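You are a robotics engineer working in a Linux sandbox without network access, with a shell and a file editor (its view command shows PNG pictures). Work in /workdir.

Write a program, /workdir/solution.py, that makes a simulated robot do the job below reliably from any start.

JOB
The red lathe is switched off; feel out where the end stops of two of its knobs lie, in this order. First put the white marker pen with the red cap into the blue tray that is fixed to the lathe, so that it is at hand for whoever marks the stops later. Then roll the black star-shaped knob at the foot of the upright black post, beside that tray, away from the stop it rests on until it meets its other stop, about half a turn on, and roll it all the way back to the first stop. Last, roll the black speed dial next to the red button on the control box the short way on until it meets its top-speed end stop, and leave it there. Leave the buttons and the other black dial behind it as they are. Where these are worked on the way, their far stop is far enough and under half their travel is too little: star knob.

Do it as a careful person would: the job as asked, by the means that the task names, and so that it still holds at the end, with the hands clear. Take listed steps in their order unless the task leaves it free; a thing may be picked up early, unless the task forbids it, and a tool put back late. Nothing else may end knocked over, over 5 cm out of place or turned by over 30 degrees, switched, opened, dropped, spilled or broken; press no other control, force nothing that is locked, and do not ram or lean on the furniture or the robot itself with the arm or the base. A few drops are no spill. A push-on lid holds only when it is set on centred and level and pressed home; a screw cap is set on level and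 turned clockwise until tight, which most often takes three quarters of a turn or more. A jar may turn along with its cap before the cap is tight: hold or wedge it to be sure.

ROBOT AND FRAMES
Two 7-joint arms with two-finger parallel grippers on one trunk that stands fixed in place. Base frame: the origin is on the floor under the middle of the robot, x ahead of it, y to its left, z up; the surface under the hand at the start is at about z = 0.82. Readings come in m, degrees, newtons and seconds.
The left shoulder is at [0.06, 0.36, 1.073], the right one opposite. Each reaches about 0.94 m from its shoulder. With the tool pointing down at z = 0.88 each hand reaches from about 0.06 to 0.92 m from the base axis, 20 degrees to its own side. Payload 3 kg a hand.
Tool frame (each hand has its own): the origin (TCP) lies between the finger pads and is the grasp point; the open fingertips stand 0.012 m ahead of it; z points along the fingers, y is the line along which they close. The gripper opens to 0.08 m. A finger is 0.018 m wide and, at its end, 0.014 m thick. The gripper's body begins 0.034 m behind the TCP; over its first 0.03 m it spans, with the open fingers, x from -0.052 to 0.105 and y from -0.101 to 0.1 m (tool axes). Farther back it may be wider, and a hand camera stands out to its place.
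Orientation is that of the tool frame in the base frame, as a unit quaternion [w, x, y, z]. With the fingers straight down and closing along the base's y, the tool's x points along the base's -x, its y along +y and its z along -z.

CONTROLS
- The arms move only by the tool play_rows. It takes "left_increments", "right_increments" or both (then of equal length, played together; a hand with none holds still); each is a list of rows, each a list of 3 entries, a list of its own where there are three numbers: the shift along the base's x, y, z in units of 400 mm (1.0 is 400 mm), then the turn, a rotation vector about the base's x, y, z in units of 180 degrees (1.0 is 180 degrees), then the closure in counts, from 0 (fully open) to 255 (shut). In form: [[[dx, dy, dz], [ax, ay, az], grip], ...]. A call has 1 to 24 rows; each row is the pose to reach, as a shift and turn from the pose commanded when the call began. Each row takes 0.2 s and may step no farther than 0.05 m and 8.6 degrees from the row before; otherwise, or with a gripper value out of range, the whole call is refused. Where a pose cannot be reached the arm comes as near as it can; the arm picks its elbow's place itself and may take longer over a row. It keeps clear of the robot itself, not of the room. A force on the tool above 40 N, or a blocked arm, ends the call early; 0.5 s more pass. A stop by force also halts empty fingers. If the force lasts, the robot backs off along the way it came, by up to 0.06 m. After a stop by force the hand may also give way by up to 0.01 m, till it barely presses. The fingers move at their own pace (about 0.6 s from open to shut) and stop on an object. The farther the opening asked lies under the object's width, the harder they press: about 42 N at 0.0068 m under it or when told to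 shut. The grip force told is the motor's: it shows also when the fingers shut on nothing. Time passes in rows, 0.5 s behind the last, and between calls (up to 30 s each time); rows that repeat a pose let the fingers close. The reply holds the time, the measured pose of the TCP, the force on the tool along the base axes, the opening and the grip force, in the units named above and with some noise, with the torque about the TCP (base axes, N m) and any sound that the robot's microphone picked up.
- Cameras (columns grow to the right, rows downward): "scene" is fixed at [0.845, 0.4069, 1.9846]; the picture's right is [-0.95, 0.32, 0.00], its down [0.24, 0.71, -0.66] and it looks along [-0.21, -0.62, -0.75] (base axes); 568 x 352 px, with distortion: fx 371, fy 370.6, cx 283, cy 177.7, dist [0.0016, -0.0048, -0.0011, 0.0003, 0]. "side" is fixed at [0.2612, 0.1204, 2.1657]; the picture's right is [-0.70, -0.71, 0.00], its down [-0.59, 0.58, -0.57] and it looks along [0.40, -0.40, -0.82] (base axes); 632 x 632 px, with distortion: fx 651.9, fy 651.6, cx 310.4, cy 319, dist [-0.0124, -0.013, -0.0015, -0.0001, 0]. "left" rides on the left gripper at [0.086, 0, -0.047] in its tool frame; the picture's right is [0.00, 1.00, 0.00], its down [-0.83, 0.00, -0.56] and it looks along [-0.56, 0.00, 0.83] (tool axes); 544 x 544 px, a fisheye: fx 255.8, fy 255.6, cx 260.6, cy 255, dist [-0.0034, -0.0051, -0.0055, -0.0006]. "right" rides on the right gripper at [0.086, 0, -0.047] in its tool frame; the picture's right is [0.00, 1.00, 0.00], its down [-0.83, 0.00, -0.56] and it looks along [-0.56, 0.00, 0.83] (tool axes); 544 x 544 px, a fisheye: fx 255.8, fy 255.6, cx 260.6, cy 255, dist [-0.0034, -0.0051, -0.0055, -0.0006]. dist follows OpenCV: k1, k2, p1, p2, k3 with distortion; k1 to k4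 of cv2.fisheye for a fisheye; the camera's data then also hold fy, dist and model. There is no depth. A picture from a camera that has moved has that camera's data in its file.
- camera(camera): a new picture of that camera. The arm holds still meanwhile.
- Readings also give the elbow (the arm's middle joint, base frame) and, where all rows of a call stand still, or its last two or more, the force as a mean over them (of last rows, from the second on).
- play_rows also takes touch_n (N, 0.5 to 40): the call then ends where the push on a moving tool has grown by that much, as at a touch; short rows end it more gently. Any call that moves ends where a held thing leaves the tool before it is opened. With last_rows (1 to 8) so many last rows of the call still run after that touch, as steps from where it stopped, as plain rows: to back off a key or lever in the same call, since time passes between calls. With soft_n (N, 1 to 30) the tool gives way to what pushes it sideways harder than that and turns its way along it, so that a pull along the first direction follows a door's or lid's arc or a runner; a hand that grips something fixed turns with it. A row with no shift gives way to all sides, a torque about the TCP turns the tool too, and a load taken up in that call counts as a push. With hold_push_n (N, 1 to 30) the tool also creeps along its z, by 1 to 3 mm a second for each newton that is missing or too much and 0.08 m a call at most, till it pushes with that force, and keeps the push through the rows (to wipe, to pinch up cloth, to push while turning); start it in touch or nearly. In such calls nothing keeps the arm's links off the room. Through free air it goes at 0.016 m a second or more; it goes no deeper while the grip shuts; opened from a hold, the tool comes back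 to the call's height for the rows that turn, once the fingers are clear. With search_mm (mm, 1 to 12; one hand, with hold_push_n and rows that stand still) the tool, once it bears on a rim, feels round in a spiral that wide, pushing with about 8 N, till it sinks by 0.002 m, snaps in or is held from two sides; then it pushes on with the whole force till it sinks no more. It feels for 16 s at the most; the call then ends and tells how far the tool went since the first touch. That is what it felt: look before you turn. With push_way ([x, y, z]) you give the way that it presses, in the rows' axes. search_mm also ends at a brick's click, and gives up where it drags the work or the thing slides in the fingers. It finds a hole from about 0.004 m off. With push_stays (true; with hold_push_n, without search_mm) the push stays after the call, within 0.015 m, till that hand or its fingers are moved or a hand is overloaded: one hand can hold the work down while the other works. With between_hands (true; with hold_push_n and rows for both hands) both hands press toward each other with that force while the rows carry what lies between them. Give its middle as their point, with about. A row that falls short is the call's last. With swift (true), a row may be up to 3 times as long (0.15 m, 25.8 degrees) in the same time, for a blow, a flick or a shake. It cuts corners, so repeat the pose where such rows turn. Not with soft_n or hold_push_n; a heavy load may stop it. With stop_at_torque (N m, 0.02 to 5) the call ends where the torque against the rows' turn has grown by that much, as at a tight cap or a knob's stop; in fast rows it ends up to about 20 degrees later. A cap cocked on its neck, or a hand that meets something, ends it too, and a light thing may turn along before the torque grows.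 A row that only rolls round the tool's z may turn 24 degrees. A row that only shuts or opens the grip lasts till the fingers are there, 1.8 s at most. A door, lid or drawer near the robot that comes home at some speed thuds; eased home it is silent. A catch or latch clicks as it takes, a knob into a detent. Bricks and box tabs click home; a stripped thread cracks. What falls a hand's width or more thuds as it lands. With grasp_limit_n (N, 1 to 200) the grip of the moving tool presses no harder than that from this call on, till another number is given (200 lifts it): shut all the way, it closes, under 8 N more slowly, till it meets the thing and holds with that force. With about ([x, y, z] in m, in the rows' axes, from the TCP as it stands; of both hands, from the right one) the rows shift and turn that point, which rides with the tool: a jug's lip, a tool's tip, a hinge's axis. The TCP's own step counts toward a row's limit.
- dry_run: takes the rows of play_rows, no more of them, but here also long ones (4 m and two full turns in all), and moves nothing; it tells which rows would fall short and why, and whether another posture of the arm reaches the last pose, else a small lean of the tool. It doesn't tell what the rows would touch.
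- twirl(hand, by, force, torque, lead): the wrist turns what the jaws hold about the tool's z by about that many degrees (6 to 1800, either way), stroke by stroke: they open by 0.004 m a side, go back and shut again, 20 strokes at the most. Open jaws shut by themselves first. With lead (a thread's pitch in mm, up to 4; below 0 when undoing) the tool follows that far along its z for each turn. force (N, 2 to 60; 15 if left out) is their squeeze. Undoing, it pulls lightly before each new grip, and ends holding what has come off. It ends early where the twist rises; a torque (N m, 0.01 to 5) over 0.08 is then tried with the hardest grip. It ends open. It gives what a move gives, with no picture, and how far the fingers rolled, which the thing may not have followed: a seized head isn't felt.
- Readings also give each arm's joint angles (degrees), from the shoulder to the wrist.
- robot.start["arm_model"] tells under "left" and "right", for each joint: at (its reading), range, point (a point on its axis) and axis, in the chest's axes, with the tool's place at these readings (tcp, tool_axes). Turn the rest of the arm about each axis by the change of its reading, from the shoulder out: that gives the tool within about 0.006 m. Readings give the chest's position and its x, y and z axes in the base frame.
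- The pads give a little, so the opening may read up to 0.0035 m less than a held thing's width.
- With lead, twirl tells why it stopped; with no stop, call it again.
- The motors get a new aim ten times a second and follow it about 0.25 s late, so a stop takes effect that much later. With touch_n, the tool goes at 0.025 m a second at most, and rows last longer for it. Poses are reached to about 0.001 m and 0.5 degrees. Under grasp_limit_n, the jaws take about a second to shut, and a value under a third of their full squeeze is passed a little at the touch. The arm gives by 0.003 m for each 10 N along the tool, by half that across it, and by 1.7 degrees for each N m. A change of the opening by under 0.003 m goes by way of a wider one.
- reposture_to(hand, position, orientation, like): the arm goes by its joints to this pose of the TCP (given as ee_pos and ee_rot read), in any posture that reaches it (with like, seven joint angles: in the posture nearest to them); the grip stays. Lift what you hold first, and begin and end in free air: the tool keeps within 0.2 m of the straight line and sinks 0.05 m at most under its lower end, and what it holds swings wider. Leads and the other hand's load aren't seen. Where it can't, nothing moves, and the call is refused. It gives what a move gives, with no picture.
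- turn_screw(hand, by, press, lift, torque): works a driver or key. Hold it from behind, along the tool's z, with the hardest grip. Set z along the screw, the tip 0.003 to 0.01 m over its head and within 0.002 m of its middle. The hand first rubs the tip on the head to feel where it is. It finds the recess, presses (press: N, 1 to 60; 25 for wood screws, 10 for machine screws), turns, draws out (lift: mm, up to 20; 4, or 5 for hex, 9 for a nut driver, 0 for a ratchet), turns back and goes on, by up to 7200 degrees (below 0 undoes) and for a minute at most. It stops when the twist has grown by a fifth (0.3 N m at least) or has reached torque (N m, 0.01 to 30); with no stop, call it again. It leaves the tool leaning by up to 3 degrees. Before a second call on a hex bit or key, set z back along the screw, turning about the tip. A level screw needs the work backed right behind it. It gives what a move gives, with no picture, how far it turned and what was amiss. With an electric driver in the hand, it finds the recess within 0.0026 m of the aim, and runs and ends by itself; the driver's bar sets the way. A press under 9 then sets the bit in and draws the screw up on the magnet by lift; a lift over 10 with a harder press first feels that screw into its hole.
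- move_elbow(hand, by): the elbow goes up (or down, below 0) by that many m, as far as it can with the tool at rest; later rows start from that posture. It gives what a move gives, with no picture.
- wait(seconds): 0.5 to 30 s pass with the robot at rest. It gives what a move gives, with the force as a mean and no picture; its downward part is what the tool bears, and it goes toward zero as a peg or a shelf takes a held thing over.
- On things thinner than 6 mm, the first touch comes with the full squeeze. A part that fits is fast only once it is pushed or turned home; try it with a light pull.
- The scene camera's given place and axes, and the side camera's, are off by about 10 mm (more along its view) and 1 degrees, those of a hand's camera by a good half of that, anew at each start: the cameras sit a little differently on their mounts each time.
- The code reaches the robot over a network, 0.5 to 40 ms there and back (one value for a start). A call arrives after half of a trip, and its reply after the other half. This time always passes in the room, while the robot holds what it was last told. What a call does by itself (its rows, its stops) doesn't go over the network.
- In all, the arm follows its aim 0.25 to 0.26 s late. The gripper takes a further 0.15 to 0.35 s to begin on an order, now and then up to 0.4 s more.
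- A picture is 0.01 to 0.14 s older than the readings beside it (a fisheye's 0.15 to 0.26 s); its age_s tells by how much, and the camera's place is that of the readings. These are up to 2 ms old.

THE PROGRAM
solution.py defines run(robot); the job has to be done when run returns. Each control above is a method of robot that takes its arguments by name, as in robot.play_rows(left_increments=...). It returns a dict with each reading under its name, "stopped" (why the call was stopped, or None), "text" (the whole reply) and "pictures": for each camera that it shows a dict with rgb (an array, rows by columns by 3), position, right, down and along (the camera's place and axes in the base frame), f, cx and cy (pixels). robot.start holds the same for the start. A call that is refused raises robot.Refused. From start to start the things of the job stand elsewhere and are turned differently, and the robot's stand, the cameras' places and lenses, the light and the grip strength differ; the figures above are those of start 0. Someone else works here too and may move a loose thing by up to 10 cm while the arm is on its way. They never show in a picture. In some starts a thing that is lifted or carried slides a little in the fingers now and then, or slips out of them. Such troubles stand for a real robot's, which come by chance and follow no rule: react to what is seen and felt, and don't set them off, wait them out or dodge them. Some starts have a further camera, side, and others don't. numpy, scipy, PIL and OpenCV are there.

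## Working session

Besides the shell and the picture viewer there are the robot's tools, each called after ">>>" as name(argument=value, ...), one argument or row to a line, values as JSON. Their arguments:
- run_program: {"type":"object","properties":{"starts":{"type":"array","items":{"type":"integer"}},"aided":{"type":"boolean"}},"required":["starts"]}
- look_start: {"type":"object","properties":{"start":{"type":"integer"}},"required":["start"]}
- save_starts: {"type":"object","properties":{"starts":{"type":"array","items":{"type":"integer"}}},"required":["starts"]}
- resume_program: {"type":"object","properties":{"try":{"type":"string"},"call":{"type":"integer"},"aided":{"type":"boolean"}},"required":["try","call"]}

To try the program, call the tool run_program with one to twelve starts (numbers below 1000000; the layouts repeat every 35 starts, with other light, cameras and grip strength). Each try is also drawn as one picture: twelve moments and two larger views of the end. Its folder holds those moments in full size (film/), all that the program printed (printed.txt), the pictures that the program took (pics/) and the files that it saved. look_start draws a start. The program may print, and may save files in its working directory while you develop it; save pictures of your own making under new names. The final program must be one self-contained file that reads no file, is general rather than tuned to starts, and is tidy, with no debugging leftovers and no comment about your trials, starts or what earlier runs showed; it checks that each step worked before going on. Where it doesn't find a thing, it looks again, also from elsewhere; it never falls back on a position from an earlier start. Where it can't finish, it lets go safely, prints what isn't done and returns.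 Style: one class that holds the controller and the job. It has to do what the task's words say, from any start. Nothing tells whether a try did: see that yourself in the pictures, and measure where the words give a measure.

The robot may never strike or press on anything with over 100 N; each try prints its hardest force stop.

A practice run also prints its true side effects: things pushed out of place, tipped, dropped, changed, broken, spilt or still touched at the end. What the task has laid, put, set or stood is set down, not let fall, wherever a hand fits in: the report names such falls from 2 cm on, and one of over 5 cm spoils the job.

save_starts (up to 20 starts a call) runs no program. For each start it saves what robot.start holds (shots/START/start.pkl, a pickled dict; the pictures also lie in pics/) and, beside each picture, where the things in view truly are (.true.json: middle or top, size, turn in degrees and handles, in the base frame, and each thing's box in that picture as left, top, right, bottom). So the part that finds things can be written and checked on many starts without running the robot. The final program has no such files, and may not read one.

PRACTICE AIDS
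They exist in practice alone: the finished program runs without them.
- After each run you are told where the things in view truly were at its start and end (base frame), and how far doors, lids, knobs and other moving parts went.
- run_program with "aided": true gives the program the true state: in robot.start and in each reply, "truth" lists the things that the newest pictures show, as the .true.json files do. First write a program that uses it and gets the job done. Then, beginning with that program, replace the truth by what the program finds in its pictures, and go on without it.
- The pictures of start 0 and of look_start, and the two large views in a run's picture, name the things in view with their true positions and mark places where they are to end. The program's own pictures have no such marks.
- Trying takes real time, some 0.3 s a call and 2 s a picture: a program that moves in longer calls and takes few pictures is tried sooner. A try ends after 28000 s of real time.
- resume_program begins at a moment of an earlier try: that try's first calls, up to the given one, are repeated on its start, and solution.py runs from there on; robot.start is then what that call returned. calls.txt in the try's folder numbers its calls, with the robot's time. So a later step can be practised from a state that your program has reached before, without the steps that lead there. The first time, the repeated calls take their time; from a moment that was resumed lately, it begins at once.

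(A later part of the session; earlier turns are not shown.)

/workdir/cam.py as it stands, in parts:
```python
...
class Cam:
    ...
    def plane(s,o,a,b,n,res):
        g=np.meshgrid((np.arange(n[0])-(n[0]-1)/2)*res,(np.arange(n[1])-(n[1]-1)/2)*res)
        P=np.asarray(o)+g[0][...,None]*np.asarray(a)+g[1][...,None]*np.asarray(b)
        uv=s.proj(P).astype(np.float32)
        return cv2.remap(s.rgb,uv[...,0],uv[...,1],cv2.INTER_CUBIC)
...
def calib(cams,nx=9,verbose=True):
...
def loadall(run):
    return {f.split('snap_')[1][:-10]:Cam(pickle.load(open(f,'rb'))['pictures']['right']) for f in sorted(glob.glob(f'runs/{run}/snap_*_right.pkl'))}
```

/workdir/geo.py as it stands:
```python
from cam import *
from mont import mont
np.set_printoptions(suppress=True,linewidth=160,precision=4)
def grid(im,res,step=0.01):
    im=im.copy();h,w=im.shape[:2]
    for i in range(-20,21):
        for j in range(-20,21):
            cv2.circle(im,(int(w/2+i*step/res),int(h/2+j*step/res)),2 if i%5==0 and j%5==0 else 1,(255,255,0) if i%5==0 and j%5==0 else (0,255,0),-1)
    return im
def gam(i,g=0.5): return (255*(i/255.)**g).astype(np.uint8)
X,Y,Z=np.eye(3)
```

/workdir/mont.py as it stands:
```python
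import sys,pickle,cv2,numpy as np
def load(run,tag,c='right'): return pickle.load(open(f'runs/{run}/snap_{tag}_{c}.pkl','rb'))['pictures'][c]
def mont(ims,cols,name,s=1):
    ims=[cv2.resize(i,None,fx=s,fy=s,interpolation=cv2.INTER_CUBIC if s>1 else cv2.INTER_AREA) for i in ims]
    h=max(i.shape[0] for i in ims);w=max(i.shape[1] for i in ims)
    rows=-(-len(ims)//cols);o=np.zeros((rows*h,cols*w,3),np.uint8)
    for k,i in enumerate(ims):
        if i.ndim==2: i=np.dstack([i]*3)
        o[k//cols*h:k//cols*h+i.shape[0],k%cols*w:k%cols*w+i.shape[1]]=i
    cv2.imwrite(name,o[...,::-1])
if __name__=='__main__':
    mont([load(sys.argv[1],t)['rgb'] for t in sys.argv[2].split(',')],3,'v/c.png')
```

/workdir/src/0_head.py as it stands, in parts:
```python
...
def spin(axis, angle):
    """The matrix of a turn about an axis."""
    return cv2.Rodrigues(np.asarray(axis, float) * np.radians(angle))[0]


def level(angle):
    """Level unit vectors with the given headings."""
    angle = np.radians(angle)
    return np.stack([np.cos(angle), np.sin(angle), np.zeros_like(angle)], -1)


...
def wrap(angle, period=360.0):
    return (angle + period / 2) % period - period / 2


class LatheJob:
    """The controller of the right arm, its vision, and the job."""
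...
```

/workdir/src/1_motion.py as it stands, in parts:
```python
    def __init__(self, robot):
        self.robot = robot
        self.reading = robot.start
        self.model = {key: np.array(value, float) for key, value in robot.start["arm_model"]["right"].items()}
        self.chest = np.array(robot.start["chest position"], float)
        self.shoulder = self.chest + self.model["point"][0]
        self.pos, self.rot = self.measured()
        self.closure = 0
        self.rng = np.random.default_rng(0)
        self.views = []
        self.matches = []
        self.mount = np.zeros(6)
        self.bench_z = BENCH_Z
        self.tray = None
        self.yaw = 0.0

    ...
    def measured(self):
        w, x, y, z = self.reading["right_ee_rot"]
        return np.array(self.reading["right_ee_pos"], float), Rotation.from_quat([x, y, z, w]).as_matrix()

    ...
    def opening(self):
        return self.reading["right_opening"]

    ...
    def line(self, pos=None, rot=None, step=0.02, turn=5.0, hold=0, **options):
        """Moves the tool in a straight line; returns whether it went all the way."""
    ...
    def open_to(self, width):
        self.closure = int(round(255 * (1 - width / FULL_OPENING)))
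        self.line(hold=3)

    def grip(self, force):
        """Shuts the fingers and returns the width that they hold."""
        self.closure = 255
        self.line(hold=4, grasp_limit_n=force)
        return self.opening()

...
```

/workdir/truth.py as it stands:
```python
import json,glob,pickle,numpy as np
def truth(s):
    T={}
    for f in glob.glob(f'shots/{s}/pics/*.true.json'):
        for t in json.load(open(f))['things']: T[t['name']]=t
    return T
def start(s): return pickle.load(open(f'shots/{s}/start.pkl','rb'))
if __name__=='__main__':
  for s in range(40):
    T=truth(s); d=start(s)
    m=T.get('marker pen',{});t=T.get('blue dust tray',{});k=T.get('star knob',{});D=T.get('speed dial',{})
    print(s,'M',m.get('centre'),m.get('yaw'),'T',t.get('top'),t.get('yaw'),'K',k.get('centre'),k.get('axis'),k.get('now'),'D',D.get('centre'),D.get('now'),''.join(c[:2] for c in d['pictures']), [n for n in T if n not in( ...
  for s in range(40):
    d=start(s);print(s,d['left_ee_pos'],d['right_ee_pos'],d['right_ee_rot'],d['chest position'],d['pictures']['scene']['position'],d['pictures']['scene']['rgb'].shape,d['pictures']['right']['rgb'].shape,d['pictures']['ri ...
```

```bash
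cd /workdir && grep -E "^(k|turn|grasp|MOVED|TROUBLE)" runs/011_start26/printed.txt | cut -c1-230; for s in 9 13 20 28 33; do echo == $s; grep -E "^(grasp|MOVED|TROUBLE|grip|set|kgrip|\{|\[|l0)" runs/011_start$s/printed.txt | cut -c1-200 | sed 's/q \[.*//' ; done; cat runs/011_start26/calls.txt | sed -n 50,85p | cut -c1-200
```

```text
grasp 0.19468117996980389 0 0
k t 79.1 dp [ 0.5 -0.4 -0.2] F [-0.6, 0.6, 0.5] M [0.0, 0.0, 0.0] op 0.0549 0.0 q [39, 31, -46, 122, 148, 71, -53] ey -0.2735 
k0 t 81.1 dp [ 0.8 -0.3 -0.7] F [-0.2, 0.3, -0.3] M [-0.03, 0.0, -0.01] op 0.0549 0.2 q [38, 35, -44, 116, 150, 68, -52] ey -0.2635 
k1 t 84.5 dp [0.3 0.4 0.1] F [0.2, -0.1, -0.3] M [-0.02, -0.03, -0.02] op 0.0549 0.0 q [50, 43, -57, 117, 156, 73, -109] ey -0.2151 
k2 t 89.5 dp [-0.1 -0.4  0.3] F [0.2, 0.1, 0.2] M [0.0, -0.01, -0.04] op 0.0549 0.0 q [26, 30, -31, 115, 146, 64, 13] ey -0.302 
kgrip t 96.7 dp [-0.2 -0.2  0.5] F [-1.1, 0.7, -0.7] M [-0.01, -0.1, 0.03] op 0.0321 41.9 q [20, 37, -22, 100, 147, 57, 58] ey -0.3053 
turn -10 -0.7 [180.0] tq -0.04 -0.1 F [ 0.1 -0.1  0. ] 0.0317 41.9 stopped in row 2 (right hand): the force on the tool passed its limit 
turn -60 -1.4 [180.0] tq -0.05 -0.09 F [ 0.4 -0.2 -0.1] 0.0316 41.7 stopped in row 2 (right hand): the force on the tool passed its limit 
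turn -165 -4.0 [178.1] tq -0.69 -0.43 F [-0.1 -0.2 -0.2] 0.0316 41.6 stopped in row 2 (right hand): the torque grew by the amount asked; th
turn -195 -2.6 [178.8] tq 0.49 0.17 F [ 0.3 -0.1  0.3] 0.0316 42.0 stopped in row 3 (right hand): the torque grew by the amount asked; th
turn -90 -90.9 [90.7] tq 0.05 -0.01 F [0.5 3.1 0. ] 0.0316 41.8 
turn -12 -13.8 [168.2] tq -0.67 -0.42 F [-0.4  0.4  0.1] 0.0316 42.5 
turn -3.0 -5.2 [176.9] tq -0.8 -0.52 F [-0.2  0.1  0.2] 0.0316 41.8 
turn -1.5 -3.7 [178.4] tq -0.83 -0.61 F [-0.2  0.1  0.3] 0.0317 41.8 
turn 0.0 -2.2 [179.8] tq -0.84 -0.8 F [-0.4  0.2 -0.1] 0.0317 42.3 
turn 1.5 -1.5 [180.0] tq -1.31 -1.24 F [-0.2  0.4  0.1] 0.0317 41.6 
k3 t 143.2 dp [-0.1  0.1  0.5] F [0.3, 0.1, -0.1] M [0.02, 0.0, 0.02] op 0.0546 0.1 q [35, 32, -40, 116, 149, 67, -51] ey -0.2789 
== 9
grasp 0.9618334329948519 0 180
grip t 46.8 dp [0.9 1.  0. ] F [-0.5, 0.0, 0.7] M [0.0, 0.01, -0.02] op 0.0157 26.2 
{'name': 'marker pen', 'centre': [0.335, -0.335, 0.889], 'size': [0.135, 0.02, 0.018], 'yaw': -135.0, 'tilt': 9, 'foot_top_z': [0.878, 0.899]} [ 0.338 -0.335  0.894]
{'name': 'marker pen', 'centre': [0.799, -0.048, 1.034], 'size': [0.135, 0.02, 0.018], 'yaw': 122.0, 'tilt': 4, 'foot_top_z': [1.024, 1.044]} [ 0.798 -0.05   1.038]
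set t 60.1 dp [0. 0. 0.] F [0.6, 0.2, -0.3] M [0.01, 0.01, 0.01] op 0.0157 25.9 
[ 0.7958 -0.0507  0.9857]
{'name': 'marker pen', 'centre': [0.798, -0.047, 0.979], 'size': [0.135, 0.02, 0.018], 'yaw': 122.0, 'tilt': 18, 'foot_top_z': [0.966, 0.992]}
kgrip t 94.5 dp [0.7 0.1 0.9] F [1.3, 0.1, 0.1] M [-0.12, -0.07, 0.0] op 0.0319 42.4 
== 13
grasp 0.09721736814412756 0 180
grip t 46.4 dp [-0.4 -0.9  0. ] F [0.1, 0.3, 0.8] M [0.02, 0.02, -0.01] op 0.0001 16.8 
{'name': 'marker pen', 'centre': [0.33, -0.269, 0.829], 'size': [0.135, 0.02, 0.018], 'yaw': 119.0, 'tilt': 0, 'foot_top_z': [0.82, 0.838]} [ 0.3386 -0.2085  0.9093]
TROUBLE lost .4, -7.2, 120.4, 24.0]
l0 t 53.7 dp [ 0.2 -0.3  0. ] F [0.7, -0.2, 0.0] M [0.02, 0.01, 0.01] op 0.0795 0.0 
{'name': 'marker pen', 'centre': [0.33, -0.269, 0.829], 'size': [0.135, 0.02, 0.018], 'yaw': 119.0, 'tilt': 0, 'foot_top_z': [0.82, 0.838]}
grasp 0.49919217951890255 0 180
grip t 66.4 dp [-0.9 -0.1 -0.7] F [-0.7, 0.1, 0.4] M [-0.01, 0.02, 0.02] op 0.0157 21.4 
{'name': 'marker pen', 'centre': [0.331, -0.27, 0.89], 'size': [0.135, 0.02, 0.018], 'yaw': 119.0, 'tilt': 1, 'foot_top_z': [0.88, 0.899]} [ 0.33  -0.269  0.894]
{'name': 'marker pen', 'centre': [0.8, -0.15, 1.034], 'size': [0.135, 0.02, 0.018], 'yaw': 122.0, 'tilt': 13, 'foot_top_z': [1.022, 1.045]} [ 0.798 -0.15   1.038]
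set t 77.8 dp [0. 0. 0.] F [0.9, -0.6, 0.0] M [-0.01, -0.02, -0.02] op 0.0157 21.5 
[ 0.797  -0.1501  0.9856]
{'name': 'marker pen', 'centre': [0.808, -0.144, 0.977], 'size': [0.135, 0.02, 0.018], 'yaw': 123.0, 'tilt': 53, 'foot_top_z': [0.963, 0.991]}
kgrip t 112.2 dp [ 0.2  0.2 -0.4] F [-0.4, 0.4, 0.4] M [-0.02, -0.1, 0.03] op 0.0319 20.7 
== 20
grasp 0.11365364973308399 0 0
grip t 47.9 dp [ 0.4 -0.1  0.9] F [0.5, 0.4, 0.2] M [0.03, 0.0, 0.01] op 0.0161 24.8 
{'name': 'marker pen', 'centre': [0.302, 0.008, 0.889], 'size': [0.135, 0.02, 0.018], 'yaw': 14.0, 'tilt': 0, 'foot_top_z': [0.88, 0.898]} [0.302 0.008 0.894]
{'name': 'marker pen', 'centre': [0.798, -0.05, 1.031], 'size': [0.135, 0.02, 0.018], 'yaw': -58.0, 'tilt': 12, 'foot_top_z': [1.019, 1.042]} [ 0.798 -0.05   1.038]
set t 59.0 dp [0. 0. 0.] F [-0.8, 0.0, -0.4] M [-0.01, 0.0, -0.02] op 0.016 24.7 
[ 0.7973 -0.0516  0.9882]
{'name': 'marker pen', 'centre': [0.795, -0.051, 0.979], 'size': [0.135, 0.02, 0.018], 'yaw': -58.0, 'tilt': 19, 'foot_top_z': [0.966, 0.992]}
kgrip t 93.6 dp [-0.5 -0.4  0.2] F [0.5, -0.2, -0.1] M [-0.04, 0.05, 0.03] op 0.032 25.1 
== 28
grasp 0.11166539456456877 0 0
grip t 45.1 dp [ 0.1 -0.2 -0.7] F [0.1, 0.2, 0.1] M [-0.01, -0.04, -0.03] op 0.0155 32.6 
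{'name': 'marker pen', 'centre': [0.364, -0.016, 0.89], 'size': [0.135, 0.02, 0.018], 'yaw': 59.0, 'tilt': 1, 'foot_top_z': [0.881, 0.899]} [ 0.363 -0.015  0.894]
{'name': 'marker pen', 'centre': [0.798, -0.1, 1.034], 'size': [0.135, 0.02, 0.018], 'yaw': -58.0, 'tilt': 11, 'foot_top_z': [1.023, 1.045]} [ 0.798 -0.1    1.038]
set t 57.0 dp [0. 0. 0.] F [-0.2, 0.2, 0.7] M [0.0, 0.01, 0.03] op 0.0154 32.3 
[ 0.797  -0.1013  0.9858]
{'name': 'marker pen', 'centre': [0.8, -0.099, 0.98], 'size': [0.135, 0.02, 0.018], 'yaw': -58.0, 'tilt': 18, 'foot_top_z': [0.967, 0.993]}
kgrip t 90.9 dp [ 0.4  0.1 -0.2] F [0.6, -0.5, -0.5] M [-0.04, 0.07, -0.02] op 0.0319 32.0 
== 33
grasp 0.12192080832728362 0 180
grip t 47.7 dp [-0.1  0.2  0.5] F [0.2, -0.3, 0.3] M [-0.02, 0.0, 0.0] op 0.0159 27.4 
{'name': 'marker pen', 'centre': [0.408, -0.235, 0.889], 'size': [0.135, 0.02, 0.018], 'yaw': -134.0, 'tilt': 1, 'foot_top_z': [0.88, 0.899]} [ 0.411 -0.235  0.894]
{'name': 'marker pen', 'centre': [0.8, -0.099, 1.033], 'size': [0.135, 0.02, 0.018], 'yaw': 122.0, 'tilt': 11, 'foot_top_z': [1.022, 1.044]} [ 0.798 -0.1    1.038]
set t 60.7 dp [0. 0. 0.] F [-0.8, -0.6, 0.9] M [-0.01, -0.05, 0.02] op 0.0159 27.1 
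[ 0.7975 -0.1007  0.9858]
{'name': 'marker pen', 'centre': [0.799, -0.1, 0.98], 'size': [0.135, 0.02, 0.018], 'yaw': 122.0, 'tilt': 18, 'foot_top_z': [0.966, 0.993]}
kgrip t 94.9 dp [ 0.  -0.1  0.5] F [0.7, -0.3, 0.1] M [-0.09, 0.01, 0.0] op 0.0318 26.9 
50 68.3 s play_rows
51 73.2 s reposture_to
52 74.2 s wait
53 74.2 s camera
54 77.3 s reposture_to
55 79.1 s reposture_to
56 80.0 s play_rows
57 81.1 s wait
58 81.1 s camera
59 83.5 s play_rows
60 84.5 s wait
61 84.5 s camera
62 88.5 s play_rows
63 89.5 s wait
64 89.5 s camera
65 91.4 s play_rows
66 94.8 s play_rows
67 96.7 s play_rows
68 97.6 s play_rows
69 98.6 s wait
70 99.6 s wait
71 100.5 s play_rows
72 101.5 s wait
73 102.5 s wait
74 103.4 s play_rows
75 104.4 s wait
76 105.5 s wait
77 106.4 s play_rows
78 107.5 s wait
79 108.5 s wait
80 111.6 s play_rows
81 112.7 s wait
82 113.7 s wait
83 117.0 s play_rows
84 118.1 s wait
85 119.1 s wait
```

```bash
cd /workdir && python3 -c "
from mont import *
import pickle
for t in 's7,h00,n0,g0,l0,h10'.split(','):
    r=pickle.load(open(f'runs/011_start13/snap_{t}_right.pkl','rb')); print(t,[x['centre'] for x in r['truth'] if x['name']=='marker pen'])
mont([load('011_start13',t)['rgb'] for t in 'h00,n0,g0'.split(',')]+[load('011_start9',t)['rgb'] for t in 'h00,n0,g0'.split(',')],3,'v/c.png',0.8)"; cat runs/011_start13/calls.txt | sed -n 24,40p
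```

```text
s7 [[0.339, -0.209, 0.829]]
h00 [[0.339, -0.209, 0.829]]
n0 [[0.33, -0.268, 0.829]]
g0 [[0.33, -0.269, 0.829]]
l0 [[0.33, -0.269, 0.829]]
h10 [[0.33, -0.269, 0.829]]
24 34.1 s wait
25 34.2 s camera
26 37.0 s reposture_to
27 38.0 s wait
28 38.1 s camera
29 39.8 s play_rows
30 41.2 s play_rows
31 42.2 s wait
32 42.2 s camera
33 44.0 s play_rows
34 46.4 s play_rows
35 47.5 s play_rows
36 48.5 s wait
37 48.6 s camera
38 50.5 s play_rows
39 52.7 s reposture_to
40 53.7 s wait
```

View /workdir/v/c.png

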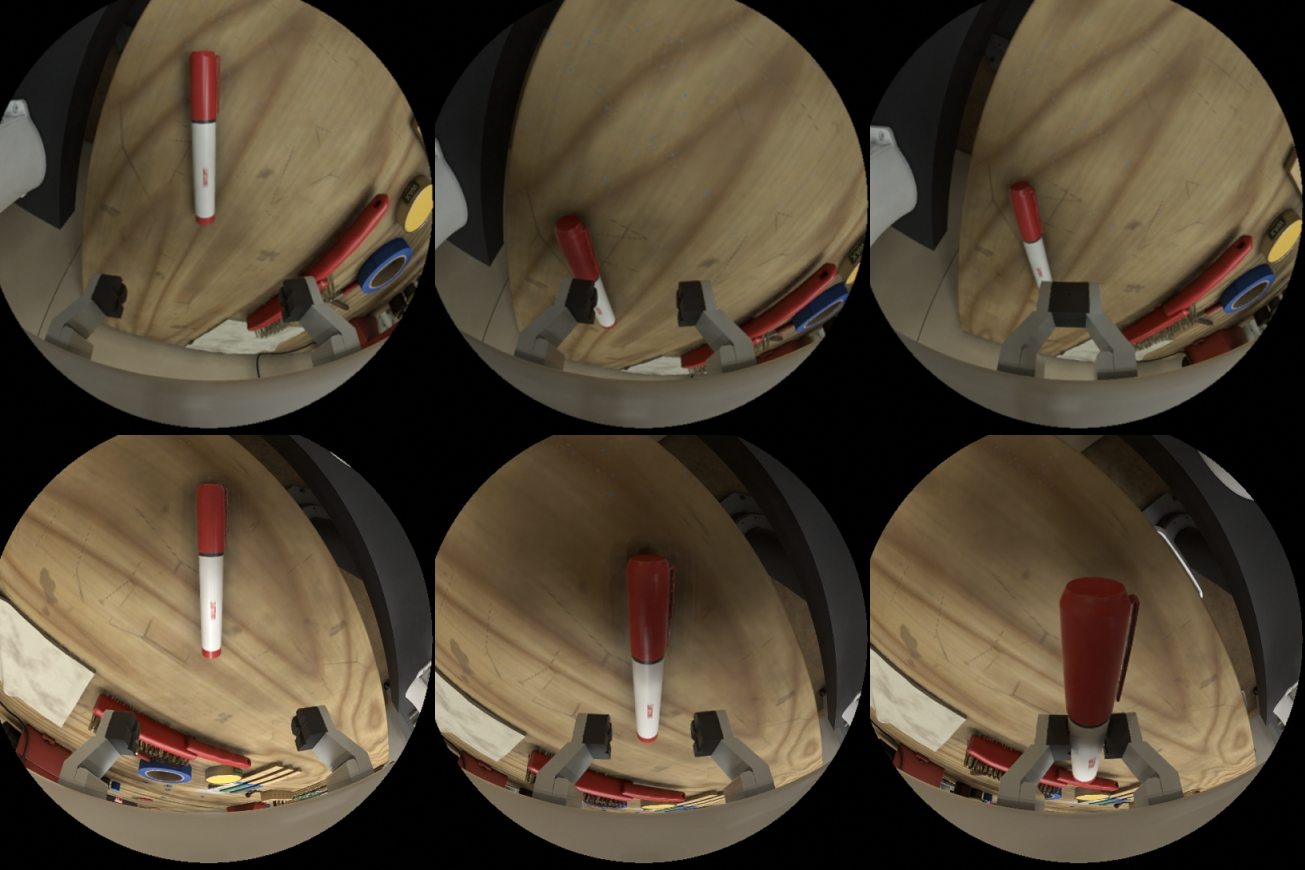

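```bash
cd /workdir && python3 - <<'E'
from truth import *
d=start(26)
m={k:np.array(v).tolist() for k,v in d['arm_model']['right'].items()}
open('src/dev_model.txt','w').write(repr(m))
print(d['chest position'])
E
cat > src/dev_knob.py <<'E'
    def run(s):
        A=level(30.); R0=s.rot; s.closure=80
        def ang():
            M=R0.T@s.measured()[1]; return wrap(np.degrees(np.arctan2(M[1,0],M[0,0]))+90)-90
        def now(): return [t['now'] for t in s.reading.get('truth',[]) if t['name']=='star knob']
        def turn(to,rate,tq):
            ok=s.line(rot=R0@spin(Z,to),turn=rate,stop_at_torque=tq); st=s.reading['stopped']
            print(f"({to}:{ang():.1f} {now()} {np.dot(s.reading['right_moment'],A):.2f} {s.opening()} {'' if ok else st[22:50]})",end=' ')
        P=s.pos.copy()
        for force in (200,200,200,34,34,34,28,28,28,28,22,22):
            s.open_to(0.045); s.line(P+s.rng.normal(0,0.0005,3),R0); s.grip(force); print('\nforce',force,s.reading['right_gripper_force'],end=' ')
            turn(-10,2,1.4); turn(-40,6,1.4); turn(-12,6,1.4); turn(0.5,2,1.4)
        s.open_to(0.055); s.line(P-0.07*A)
def run(robot):
    robot.start.setdefault('arm_model',{'right':MODEL}); robot.start.setdefault('chest position',[0,0,1.073])
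    LatheJob(robot).run()
E
cp solution.py aided_v1.py; (cat src/0_head.py src/1_motion.py src/dev_knob.py; echo -n "MODEL="; cat src/dev_model.txt; echo) > solution.py
```

```text
[-0.0, 0.0001, 1.0729]
```

>>> resume_program(
  try="011_start26",
  call=66,
  aided=true,
)

```text
start 26: the program ran to its end; ended at 240 s after 86 calls; force stops 1, the hardest at 40 N; side effects: none; picture: runs/012_start26/film.png
truly, at the start (base frame, m): marker pen middle [0.353, -0.323, 0.829], turned -40.0 degrees; blue dust tray top [0.798, -0.1, 0.968], turned -90.0 degrees; star knob middle [0.846, -0.272, 0.998], turned to 180.0 degrees (shut 0.0, open 180.0); speed dial middle [0.923, -0.447, 1.216], turned to 235.0 degrees (shut 0.0, open 270.0)
truly, at the end (base frame, m): marker pen middle [0.792, -0.107, 0.977], turned -60.0 degrees; blue dust tray top [0.798, -0.1, 0.968], turned -90.0 degrees; star knob middle [0.846, -0.272, 0.998], turned to 178.9 degrees (shut 0.0, open 180.0); speed dial middle [0.923, -0.447, 1.216], turned to 235.0 degrees (shut 0.0, open 270.0); accessory post middle [0.884, -0.25, 1.047], slid to -0.0 (shut 0.0, open 0.035); tool rest banjo middle [0.943, -0.217, 0.973], slid to 0.0 (shut -0.05, open 0.012); banjo clamp plate middle [0.95, -0.248, 0.931], slid to -0.0001 (shut -0.004, open 0.26); first chuck jaw middle [0.914, -0.203, 1.101], slid to 0.008 (shut 0.0, open 0.014); four-jaw chuck middle [0.95, -0.285, 1.105], turned to -0.0 degrees (shut 0.0, open 360.0); chuck screw middle [0.916, -0.237, 1.132], turned to 853.3 degrees (shut 0.0, open 1440.0); tee handle jaw key middle [0.694, -0.298, 0.826], turned -102.0 degrees; second chuck jaw middle [0.954, -0.203, 1.069], slid to 0.008 (shut 0.0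, open 0.014); masking tape middle [0.68, -0.18, 0.832], turned -90.0 degrees; fourth chuck jaw middle [0.946, -0.203, 1.141], slid to 0.008 (shut 0.0, open 0.014); thin drill bit middle [0.943, -0.132, 0.948], turned -97.0 degrees; corkscrew blue shaving middle [0.975, -0.153, 0.949], turned -90.0 degrees
truly, parts that move: star knob turns from 0 (shut) to 180 (open) degrees: 180 at the start, 142 to 180 on the way, 178.9 at the end; speed dial turns from 0 (shut) to 270 (open) degrees: 235 at the start, 235 to 235 on the way, 235 at the end; green start button slides from 0 (shut) to 4 (open) mm: -0 at the start, -0 to -0 on the way, -0 at the end; chuck screw turns from 0 (shut) to 1440 (open) degrees: 853.3 at the start, 853.3 to 853.3 on the way, 853.3 at the end; first chuck jaw slides from 0 (shut) to 14 (open) mm: 8 at the start, 8 to 8 on the way, 8 at the end; fourth chuck jaw slides from 0 (shut) to 14 (open) mm: 8 at the start, 8 to 8 on the way, 8 at the end; accessory post slides from 0 (shut) to 35 (open) mm: -0 at the start, -0 to -0 on the way, -0 at the end; red stop button slides from 0 (shut) to 4 (open) mm: -0 at the start, -0 to -0 on the way, -0 at the end

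force 200 42.5 (-10:-9.1 [172.8] 0.51 0.0317 ) (-40:-39.4 [142.4] 0.34 0.0317 ) (-12:-13.1 [168.7] -0.64 0.0317 ) (0.5:-1.6 [180.0] -1.19 0.0314 ) 
force 200 41.8 (-10:-8.8 [172.9] 0.62 0.0316 ) (-40:-39.7 [142.1] 0.15 0.0316 ) (-12:-13.0 [168.7] -0.59 0.0316 ) (0.5:-1.6 [180.0] -1.12 0.0316 ) 
force 200 42.6 (-10:-1.1 [180.0] -0.18 0.0317 t hand): the force on the to) (-40:-39.2 [142.5] 0.32 0.0316 ) (-12:-12.7 [169.1] -0.71 0.0316 ) (0.5:-1.5 [180.0] -1.03 0.0319 ) 
force 34 33.8 (-10:-8.5 [173.4] 0.78 0.0316 ) (-40:-39.3 [142.6] 0.30 0.0316 ) (-12:-12.7 [169.0] -0.65 0.0316 ) (0.5:-1.4 [180.0] -1.13 0.0317 ) 
force 34 34.2 (-10:-8.4 [173.4] 0.74 0.0318 ) (-40:-39.1 [142.7] 0.30 0.0318 ) (-12:-12.9 [168.8] -0.47 0.0318 ) (0.5:-1.1 [180.0] -1.13 0.0319 ) 
force 34 34.8 (-10:-8.4 [173.5] 0.65 0.0317 ) (-40:-39.4 [142.4] 0.32 0.0317 ) (-12:-13.1 [168.6] -0.56 0.0317 ) (0.5:-1.4 [180.0] -1.11 0.0318 ) 
force 28 25.3 (-10:-8.4 [175.4] 0.76 0.0323 ) (-40:-39.2 [144.7] 0.38 0.0323 ) (-12:-13.0 [168.6] -0.63 0.0317 ) (0.5:-0.8 [179.5] -0.89 0.0321 ) 
force 28 25.4 (-10:-8.2 [175.5] 0.80 0.0322 ) (-40:-39.2 [144.6] 0.24 0.0322 ) (-12:-12.9 [168.7] -0.65 0.0315 ) (0.5:-0.8 [180.0] -0.89 0.032 ) 
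force 28 25.9 (-10:-8.2 [175.2] 0.79 0.0322 ) (-40:-39.5 [144.0] 0.35 0.0322 ) (-12:-13.2 [168.5] -0.57 0.0314 ) (0.5:-0.8 [179.2] -0.86 0.0319 ) 
force 28 25.7 (-10:-8.4 [174.7] 0.71 0.0321 ) (-40:-39.2 [144.0] 0.37 0.0321 ) (-12:-13.0 [168.7] -0.65 0.0318 ) (0.5:-0.5 [180.0] -0.82 0.0317 ) 
force 22 20.4 (-10:-8.2 [176.3] 0.80 0.0324 ) (-40:-39.0 [145.6] 0.25 0.0324 ) (-12:-12.9 [168.7] -0.68 0.0317 ) (0.5:-0.6 [178.9] -0.83 0.0323 ) 
force 22 21.9 (-10:-8.2 [176.1] 0.83 0.0324 ) (-40:-39.1 [145.3] 0.38 0.0324 ) (-12:-13.0 [168.5] -0.69 0.0316 ) (0.5:-0.9 [178.8] -0.78 0.0322 )
```

```bash
cd /workdir && cat > t.py <<'E'
from geo import *
import time,glob
for run in [g[5:] for g in sorted(glob.glob('runs/01[01]_*'))]:
    C=loadall(run); print(run)
    t=time.time()
    x=calib([c for k,c in C.items() if k[0] not in 'gc'],6)
    np.save(f'runs/{run}/x.npy',x)
    calib([C[k] for k in 's0 s1 s2 s3 s4 s5 s6 s7'.split()],6)
    calib([C[k] for k in 's0 s1 s2 s5 s6'.split()],6)
E
time python3 t.py
```

```text
010_start1
5148 rms 0.39 [-0.13 -0.21 -0.22 -0.65  2.77 -3.86] [0.01 0.01 0.01 0.08 0.06 0.11]
1400 rms 0.37 [-0.1  -0.2  -0.21 -0.81  3.34 -4.21] [0.02 0.02 0.02 0.13 0.25 0.23]
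673 rms 0.37 [-0.14 -0.19 -0.22 -0.81  2.99 -4.31] [0.03 0.03 0.05 0.2  0.47 0.47]
010_start12
5554 rms 0.4 [-0.24  0.26 -0.61  3.79  0.54  5.8 ] [0.01 0.01 0.01 0.07 0.07 0.13]
1781 rms 0.42 [-0.2   0.27 -0.6   3.68  1.1   5.87] [0.02 0.02 0.02 0.13 0.27 0.25]
954 rms 0.41 [-0.17  0.27 -0.62  3.76  1.45  5.87] [0.03 0.03 0.05 0.19 0.4  0.45]
010_start3
5258 rms 0.41 [-0.78 -0.39 -0.3  -4.37  3.05  3.82] [0.01 0.01 0.01 0.08 0.06 0.14]
1276 rms 0.44 [-0.74 -0.4  -0.29 -4.33  3.7   3.51] [0.03 0.02 0.03 0.17 0.31 0.32]
669 rms 0.43 [-0.77 -0.49 -0.15 -3.8   2.82  4.26] [0.04 0.04 0.06 0.21 0.48 0.49]
010_start5
5509 rms 0.4 [-0.43  0.18  0.26  3.44 -1.88  0.99] [0.01 0.01 0.01 0.08 0.06 0.13]
1470 rms 0.42 [-0.37  0.18  0.27  3.37 -0.96  0.46] [0.03 0.02 0.02 0.14 0.3  0.27]
733 rms 0.42 [-0.36  0.08  0.43  3.85 -1.01  0.21] [0.04 0.03 0.05 0.2  0.47 0.46]
011_start13
5540 rms 0.41 [-0.18 -0.91 -0.26  5.15 -3.07  4.34] [0.01 0.01 0.01 0.07 0.07 0.14]
1518 rms 0.43 [-0.17 -0.93 -0.23  5.28 -2.71  3.91] [0.02 0.02 0.02 0.14 0.31 0.29]
818 rms 0.42 [-0.15 -0.9  -0.3   5.09 -2.12  3.42] [0.03 0.04 0.06 0.23 0.48 0.55]
011_start20
4869 rms 0.39 [-0.45 -0.3   0.21 -3.71 -2.25 -7.8 ] [0.01 0.01 0.01 0.08 0.07 0.11]
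1422 rms 0.4 [-0.38 -0.28  0.2  -3.82 -1.63 -7.98] [0.03 0.02 0.02 0.14 0.3  0.24]
687 rms 0.39 [-0.4  -0.32  0.23 -3.5  -2.17 -7.39] [0.04 0.03 0.05 0.21 0.45 0.42]
011_start26
5591 rms 0.39 [ 0.1   0.13 -0.66 -4.92 -0.08 -2.93] [0.01 0.01 0.01 0.07 0.06 0.15]
1567 rms 0.43 [ 0.14  0.15 -0.65 -5.08  0.42 -2.7 ] [0.02 0.02 0.02 0.14 0.29 0.29]
811 rms 0.42 [ 0.15  0.12 -0.65 -4.9   0.61 -2.96] [0.03 0.04 0.05 0.21 0.44 0.49]
011_start28
4906 rms 0.4 [-0.56 -0.07 -0.29  4.76 -7.52 -0.86] [0.01 0.01 0.01 0.08 0.07 0.15]
1369 rms 0.45 [-0.5  -0.06 -0.3   4.52 -6.82 -0.89] [0.03 0.02 0.02 0.16 0.33 0.33]
691 rms 0.46 [-0.43 -0.09 -0.26  4.77 -6.34 -0.64] [0.04 0.05 0.06 0.27 0.53 0.59]
011_start33
5518 rms 0.39 [ 0.13 -0.16  0.12 -0.11 -4.03 -9.02] [0.01 0.01 0.01 0.07 0.06 0.13]
1598 rms 0.42 [ 0.16 -0.15  0.1  -0.13 -3.64 -8.82] [0.02 0.02 0.02 0.13 0.28 0.26]
829 rms 0.42 [ 0.19 -0.16  0.09 -0.01 -3.36 -8.65] [0.03 0.03 0.05 0.2  0.41 0.45]
011_start9
5292 rms 0.39 [-0.58  0.5   0.65 -4.22 -2.74  4.29] [0.01 0.01 0.01 0.07 0.06 0.12]
1399 rms 0.4 [-0.52  0.53  0.63 -4.51 -2.03  4.2 ] [0.02 0.02 0.02 0.13 0.25 0.23]
717 rms 0.38 [-0.54  0.52  0.62 -4.42 -2.28  4.46] [0.03 0.03 0.06 0.18 0.39 0.39]
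real	4m13.611s
user	5m58.640s
sys	0m7.904s
```

```bash
cd /workdir && cat > data.py <<'E'
from geo import *
import glob,pickle
RUNS=[g[5:] for g in sorted(glob.glob('runs/01[01]_*'))]
def snaps(run): return {f.split('snap_')[1][:-10]:pickle.load(open(f,'rb')) for f in sorted(glob.glob(f'runs/{run}/snap_*_right.pkl'))}
def cams(run):
    x=np.load(f'runs/{run}/x.npy'); return {k:Cam(v['pictures']['right'],x) for k,v in snaps(run).items()}
from truth import truth
def tray(run): return np.array(truth(int(run.split('start')[1]))['blue dust tray']['top'])
E
cat > t.py <<'E'
from data import *
ims=[]
for run in RUNS[:8]:
    C=cams(run); D=tray(run)+[0.125,-0.347,0.2585]
    for k in 's4 d0 d1 d2 d3'.split(): ims.append(C[k].plane(D,-Y,-X,(200,200),0.0003))
    K=tray(run)+[0.040,-0.1765,0.030]; A=np.array([np.cos(np.radians(30)),.5,0])
    for k in 'k0 k1 k2'.split(): ims.append(gam(C[k].plane(K,np.cross(A,Z),-Z,(200,200),0.0003),0.5))
mont(ims,8,'v/c.png')
E
python3 t.py
```

```text
(no output)
```

View /workdir/v/c.png

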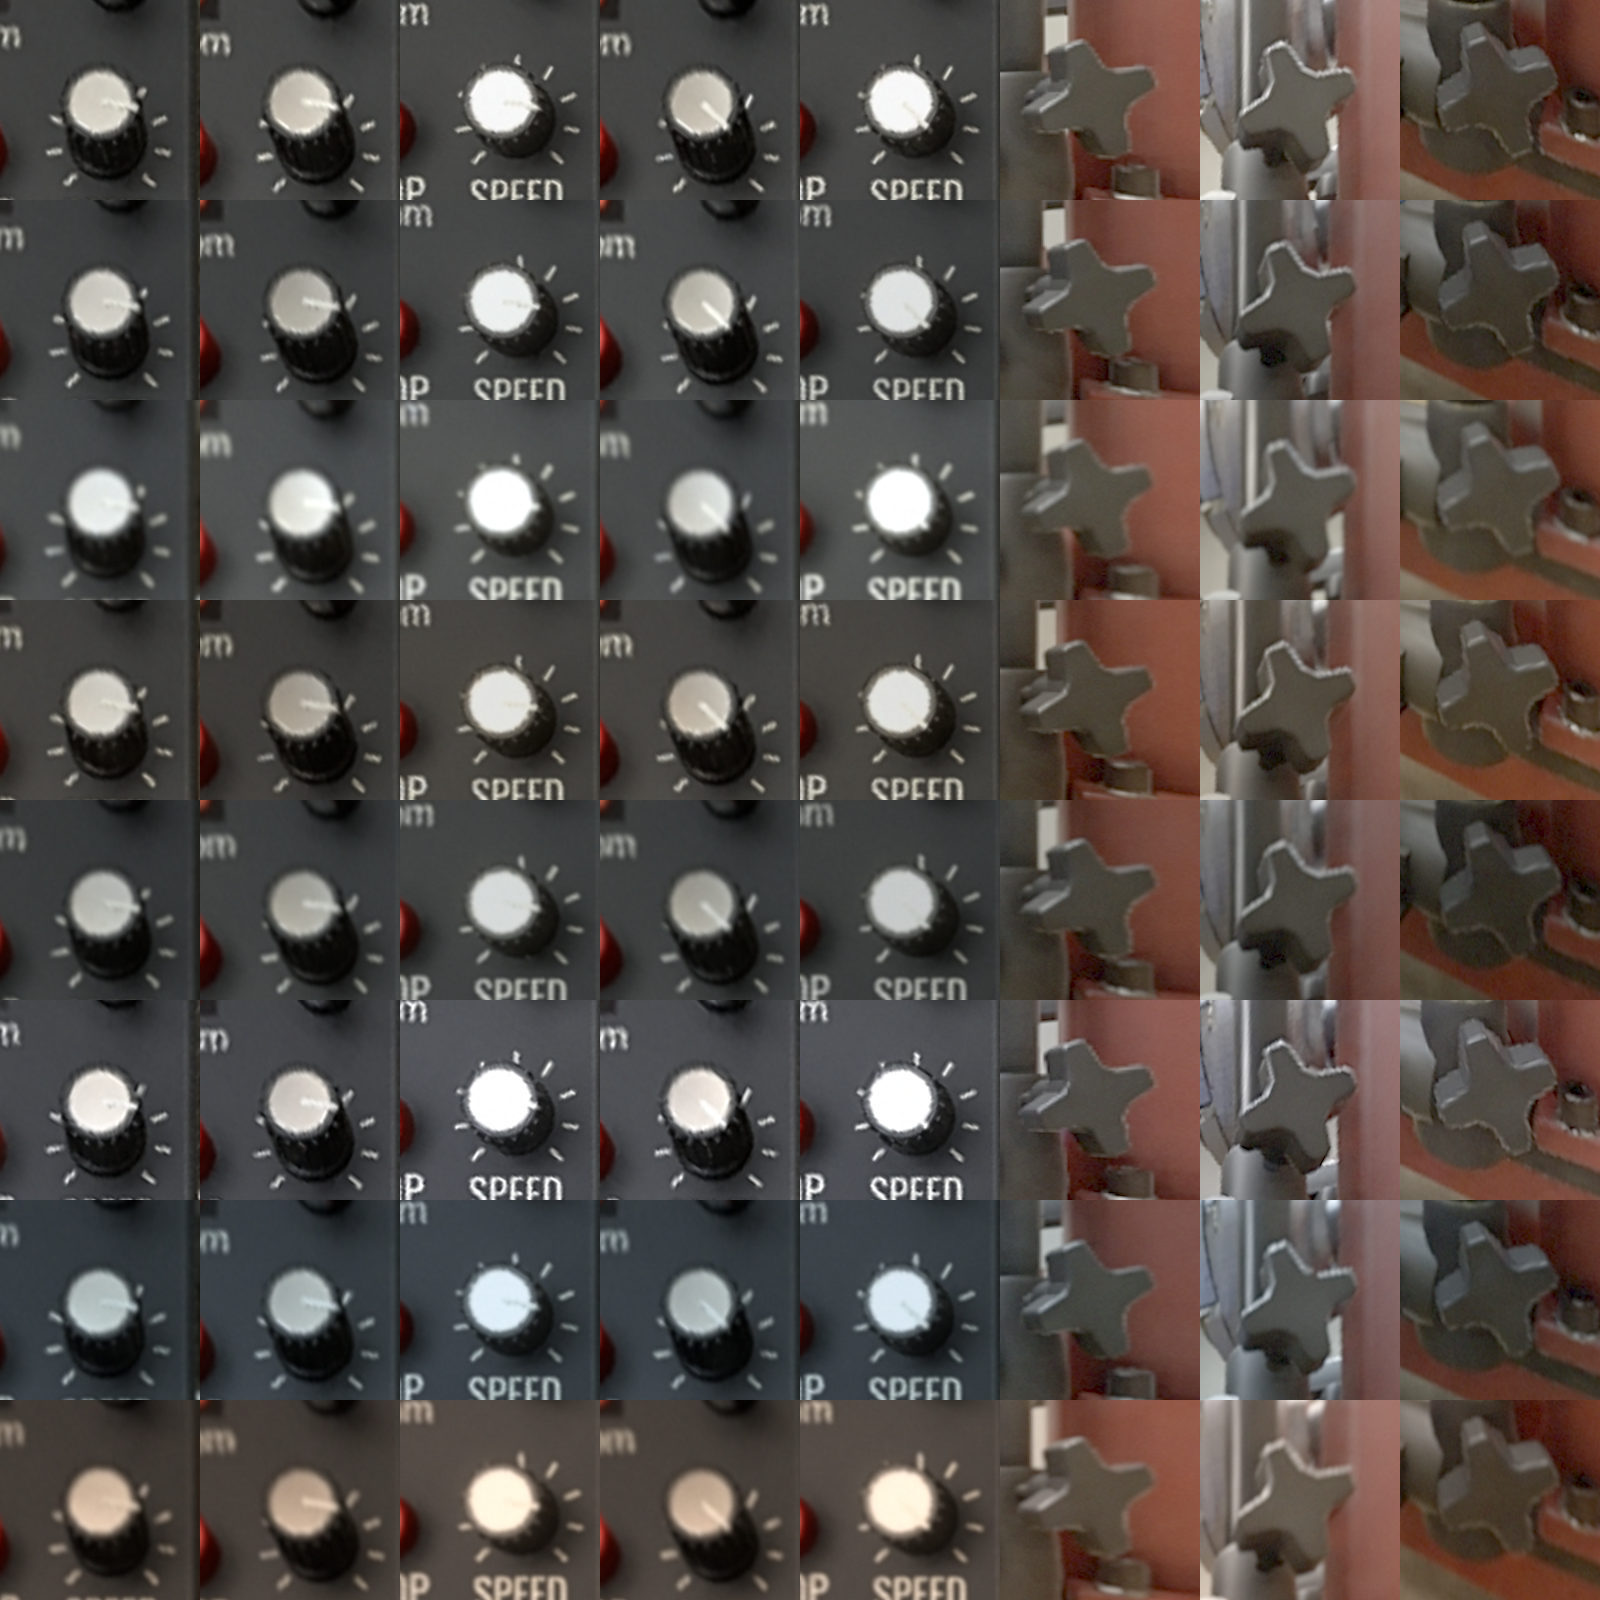

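```bash
cd /workdir && cat > t.py <<'E'
from data import *
A=np.array([np.cos(np.radians(30)),.5,0]); acc={k:[] for k in ('k0','k1','k2')}; pens=[]; trays=[]
for run in RUNS:
    C=cams(run); K=tray(run)+[0.040,-0.1765,0.030]
    for k in acc: acc[k].append(gam(C[k].plane(K,np.cross(A,Z),-Z,(500,500),0.0001),0.5))
    trays.append(C['s6'].plane(tray(run)+[0,0,0.027],-Y,-X,(500,500),0.0004))
    S=snaps(run); p=[t for t in S['n0']['truth'] if t['name']=='marker pen'][0]; a=np.array([np.cos(np.radians(p['yaw'])),np.sin(np.radians(p['yaw'])),0])
    pens.append(grid(C['h00'].plane(p['centre'],a,np.cross(a,Z),(1000,166),0.00015),0.00015))
ims=[grid(np.mean(acc[k],0).astype(np.uint8),0.0001,0.005) for k in acc]+[grid(np.mean(trays,0).astype(np.uint8),0.0004)]
mont(ims,4,'v/c.png'); mont(pens[:6],2,'v/d.png')
a=cv2.imread('v/c.png');b=cv2.imread('v/d.png'); cv2.imwrite('v/c.png',np.vstack([a,b]))
E
python3 t.py
```

```text
(no output)
```

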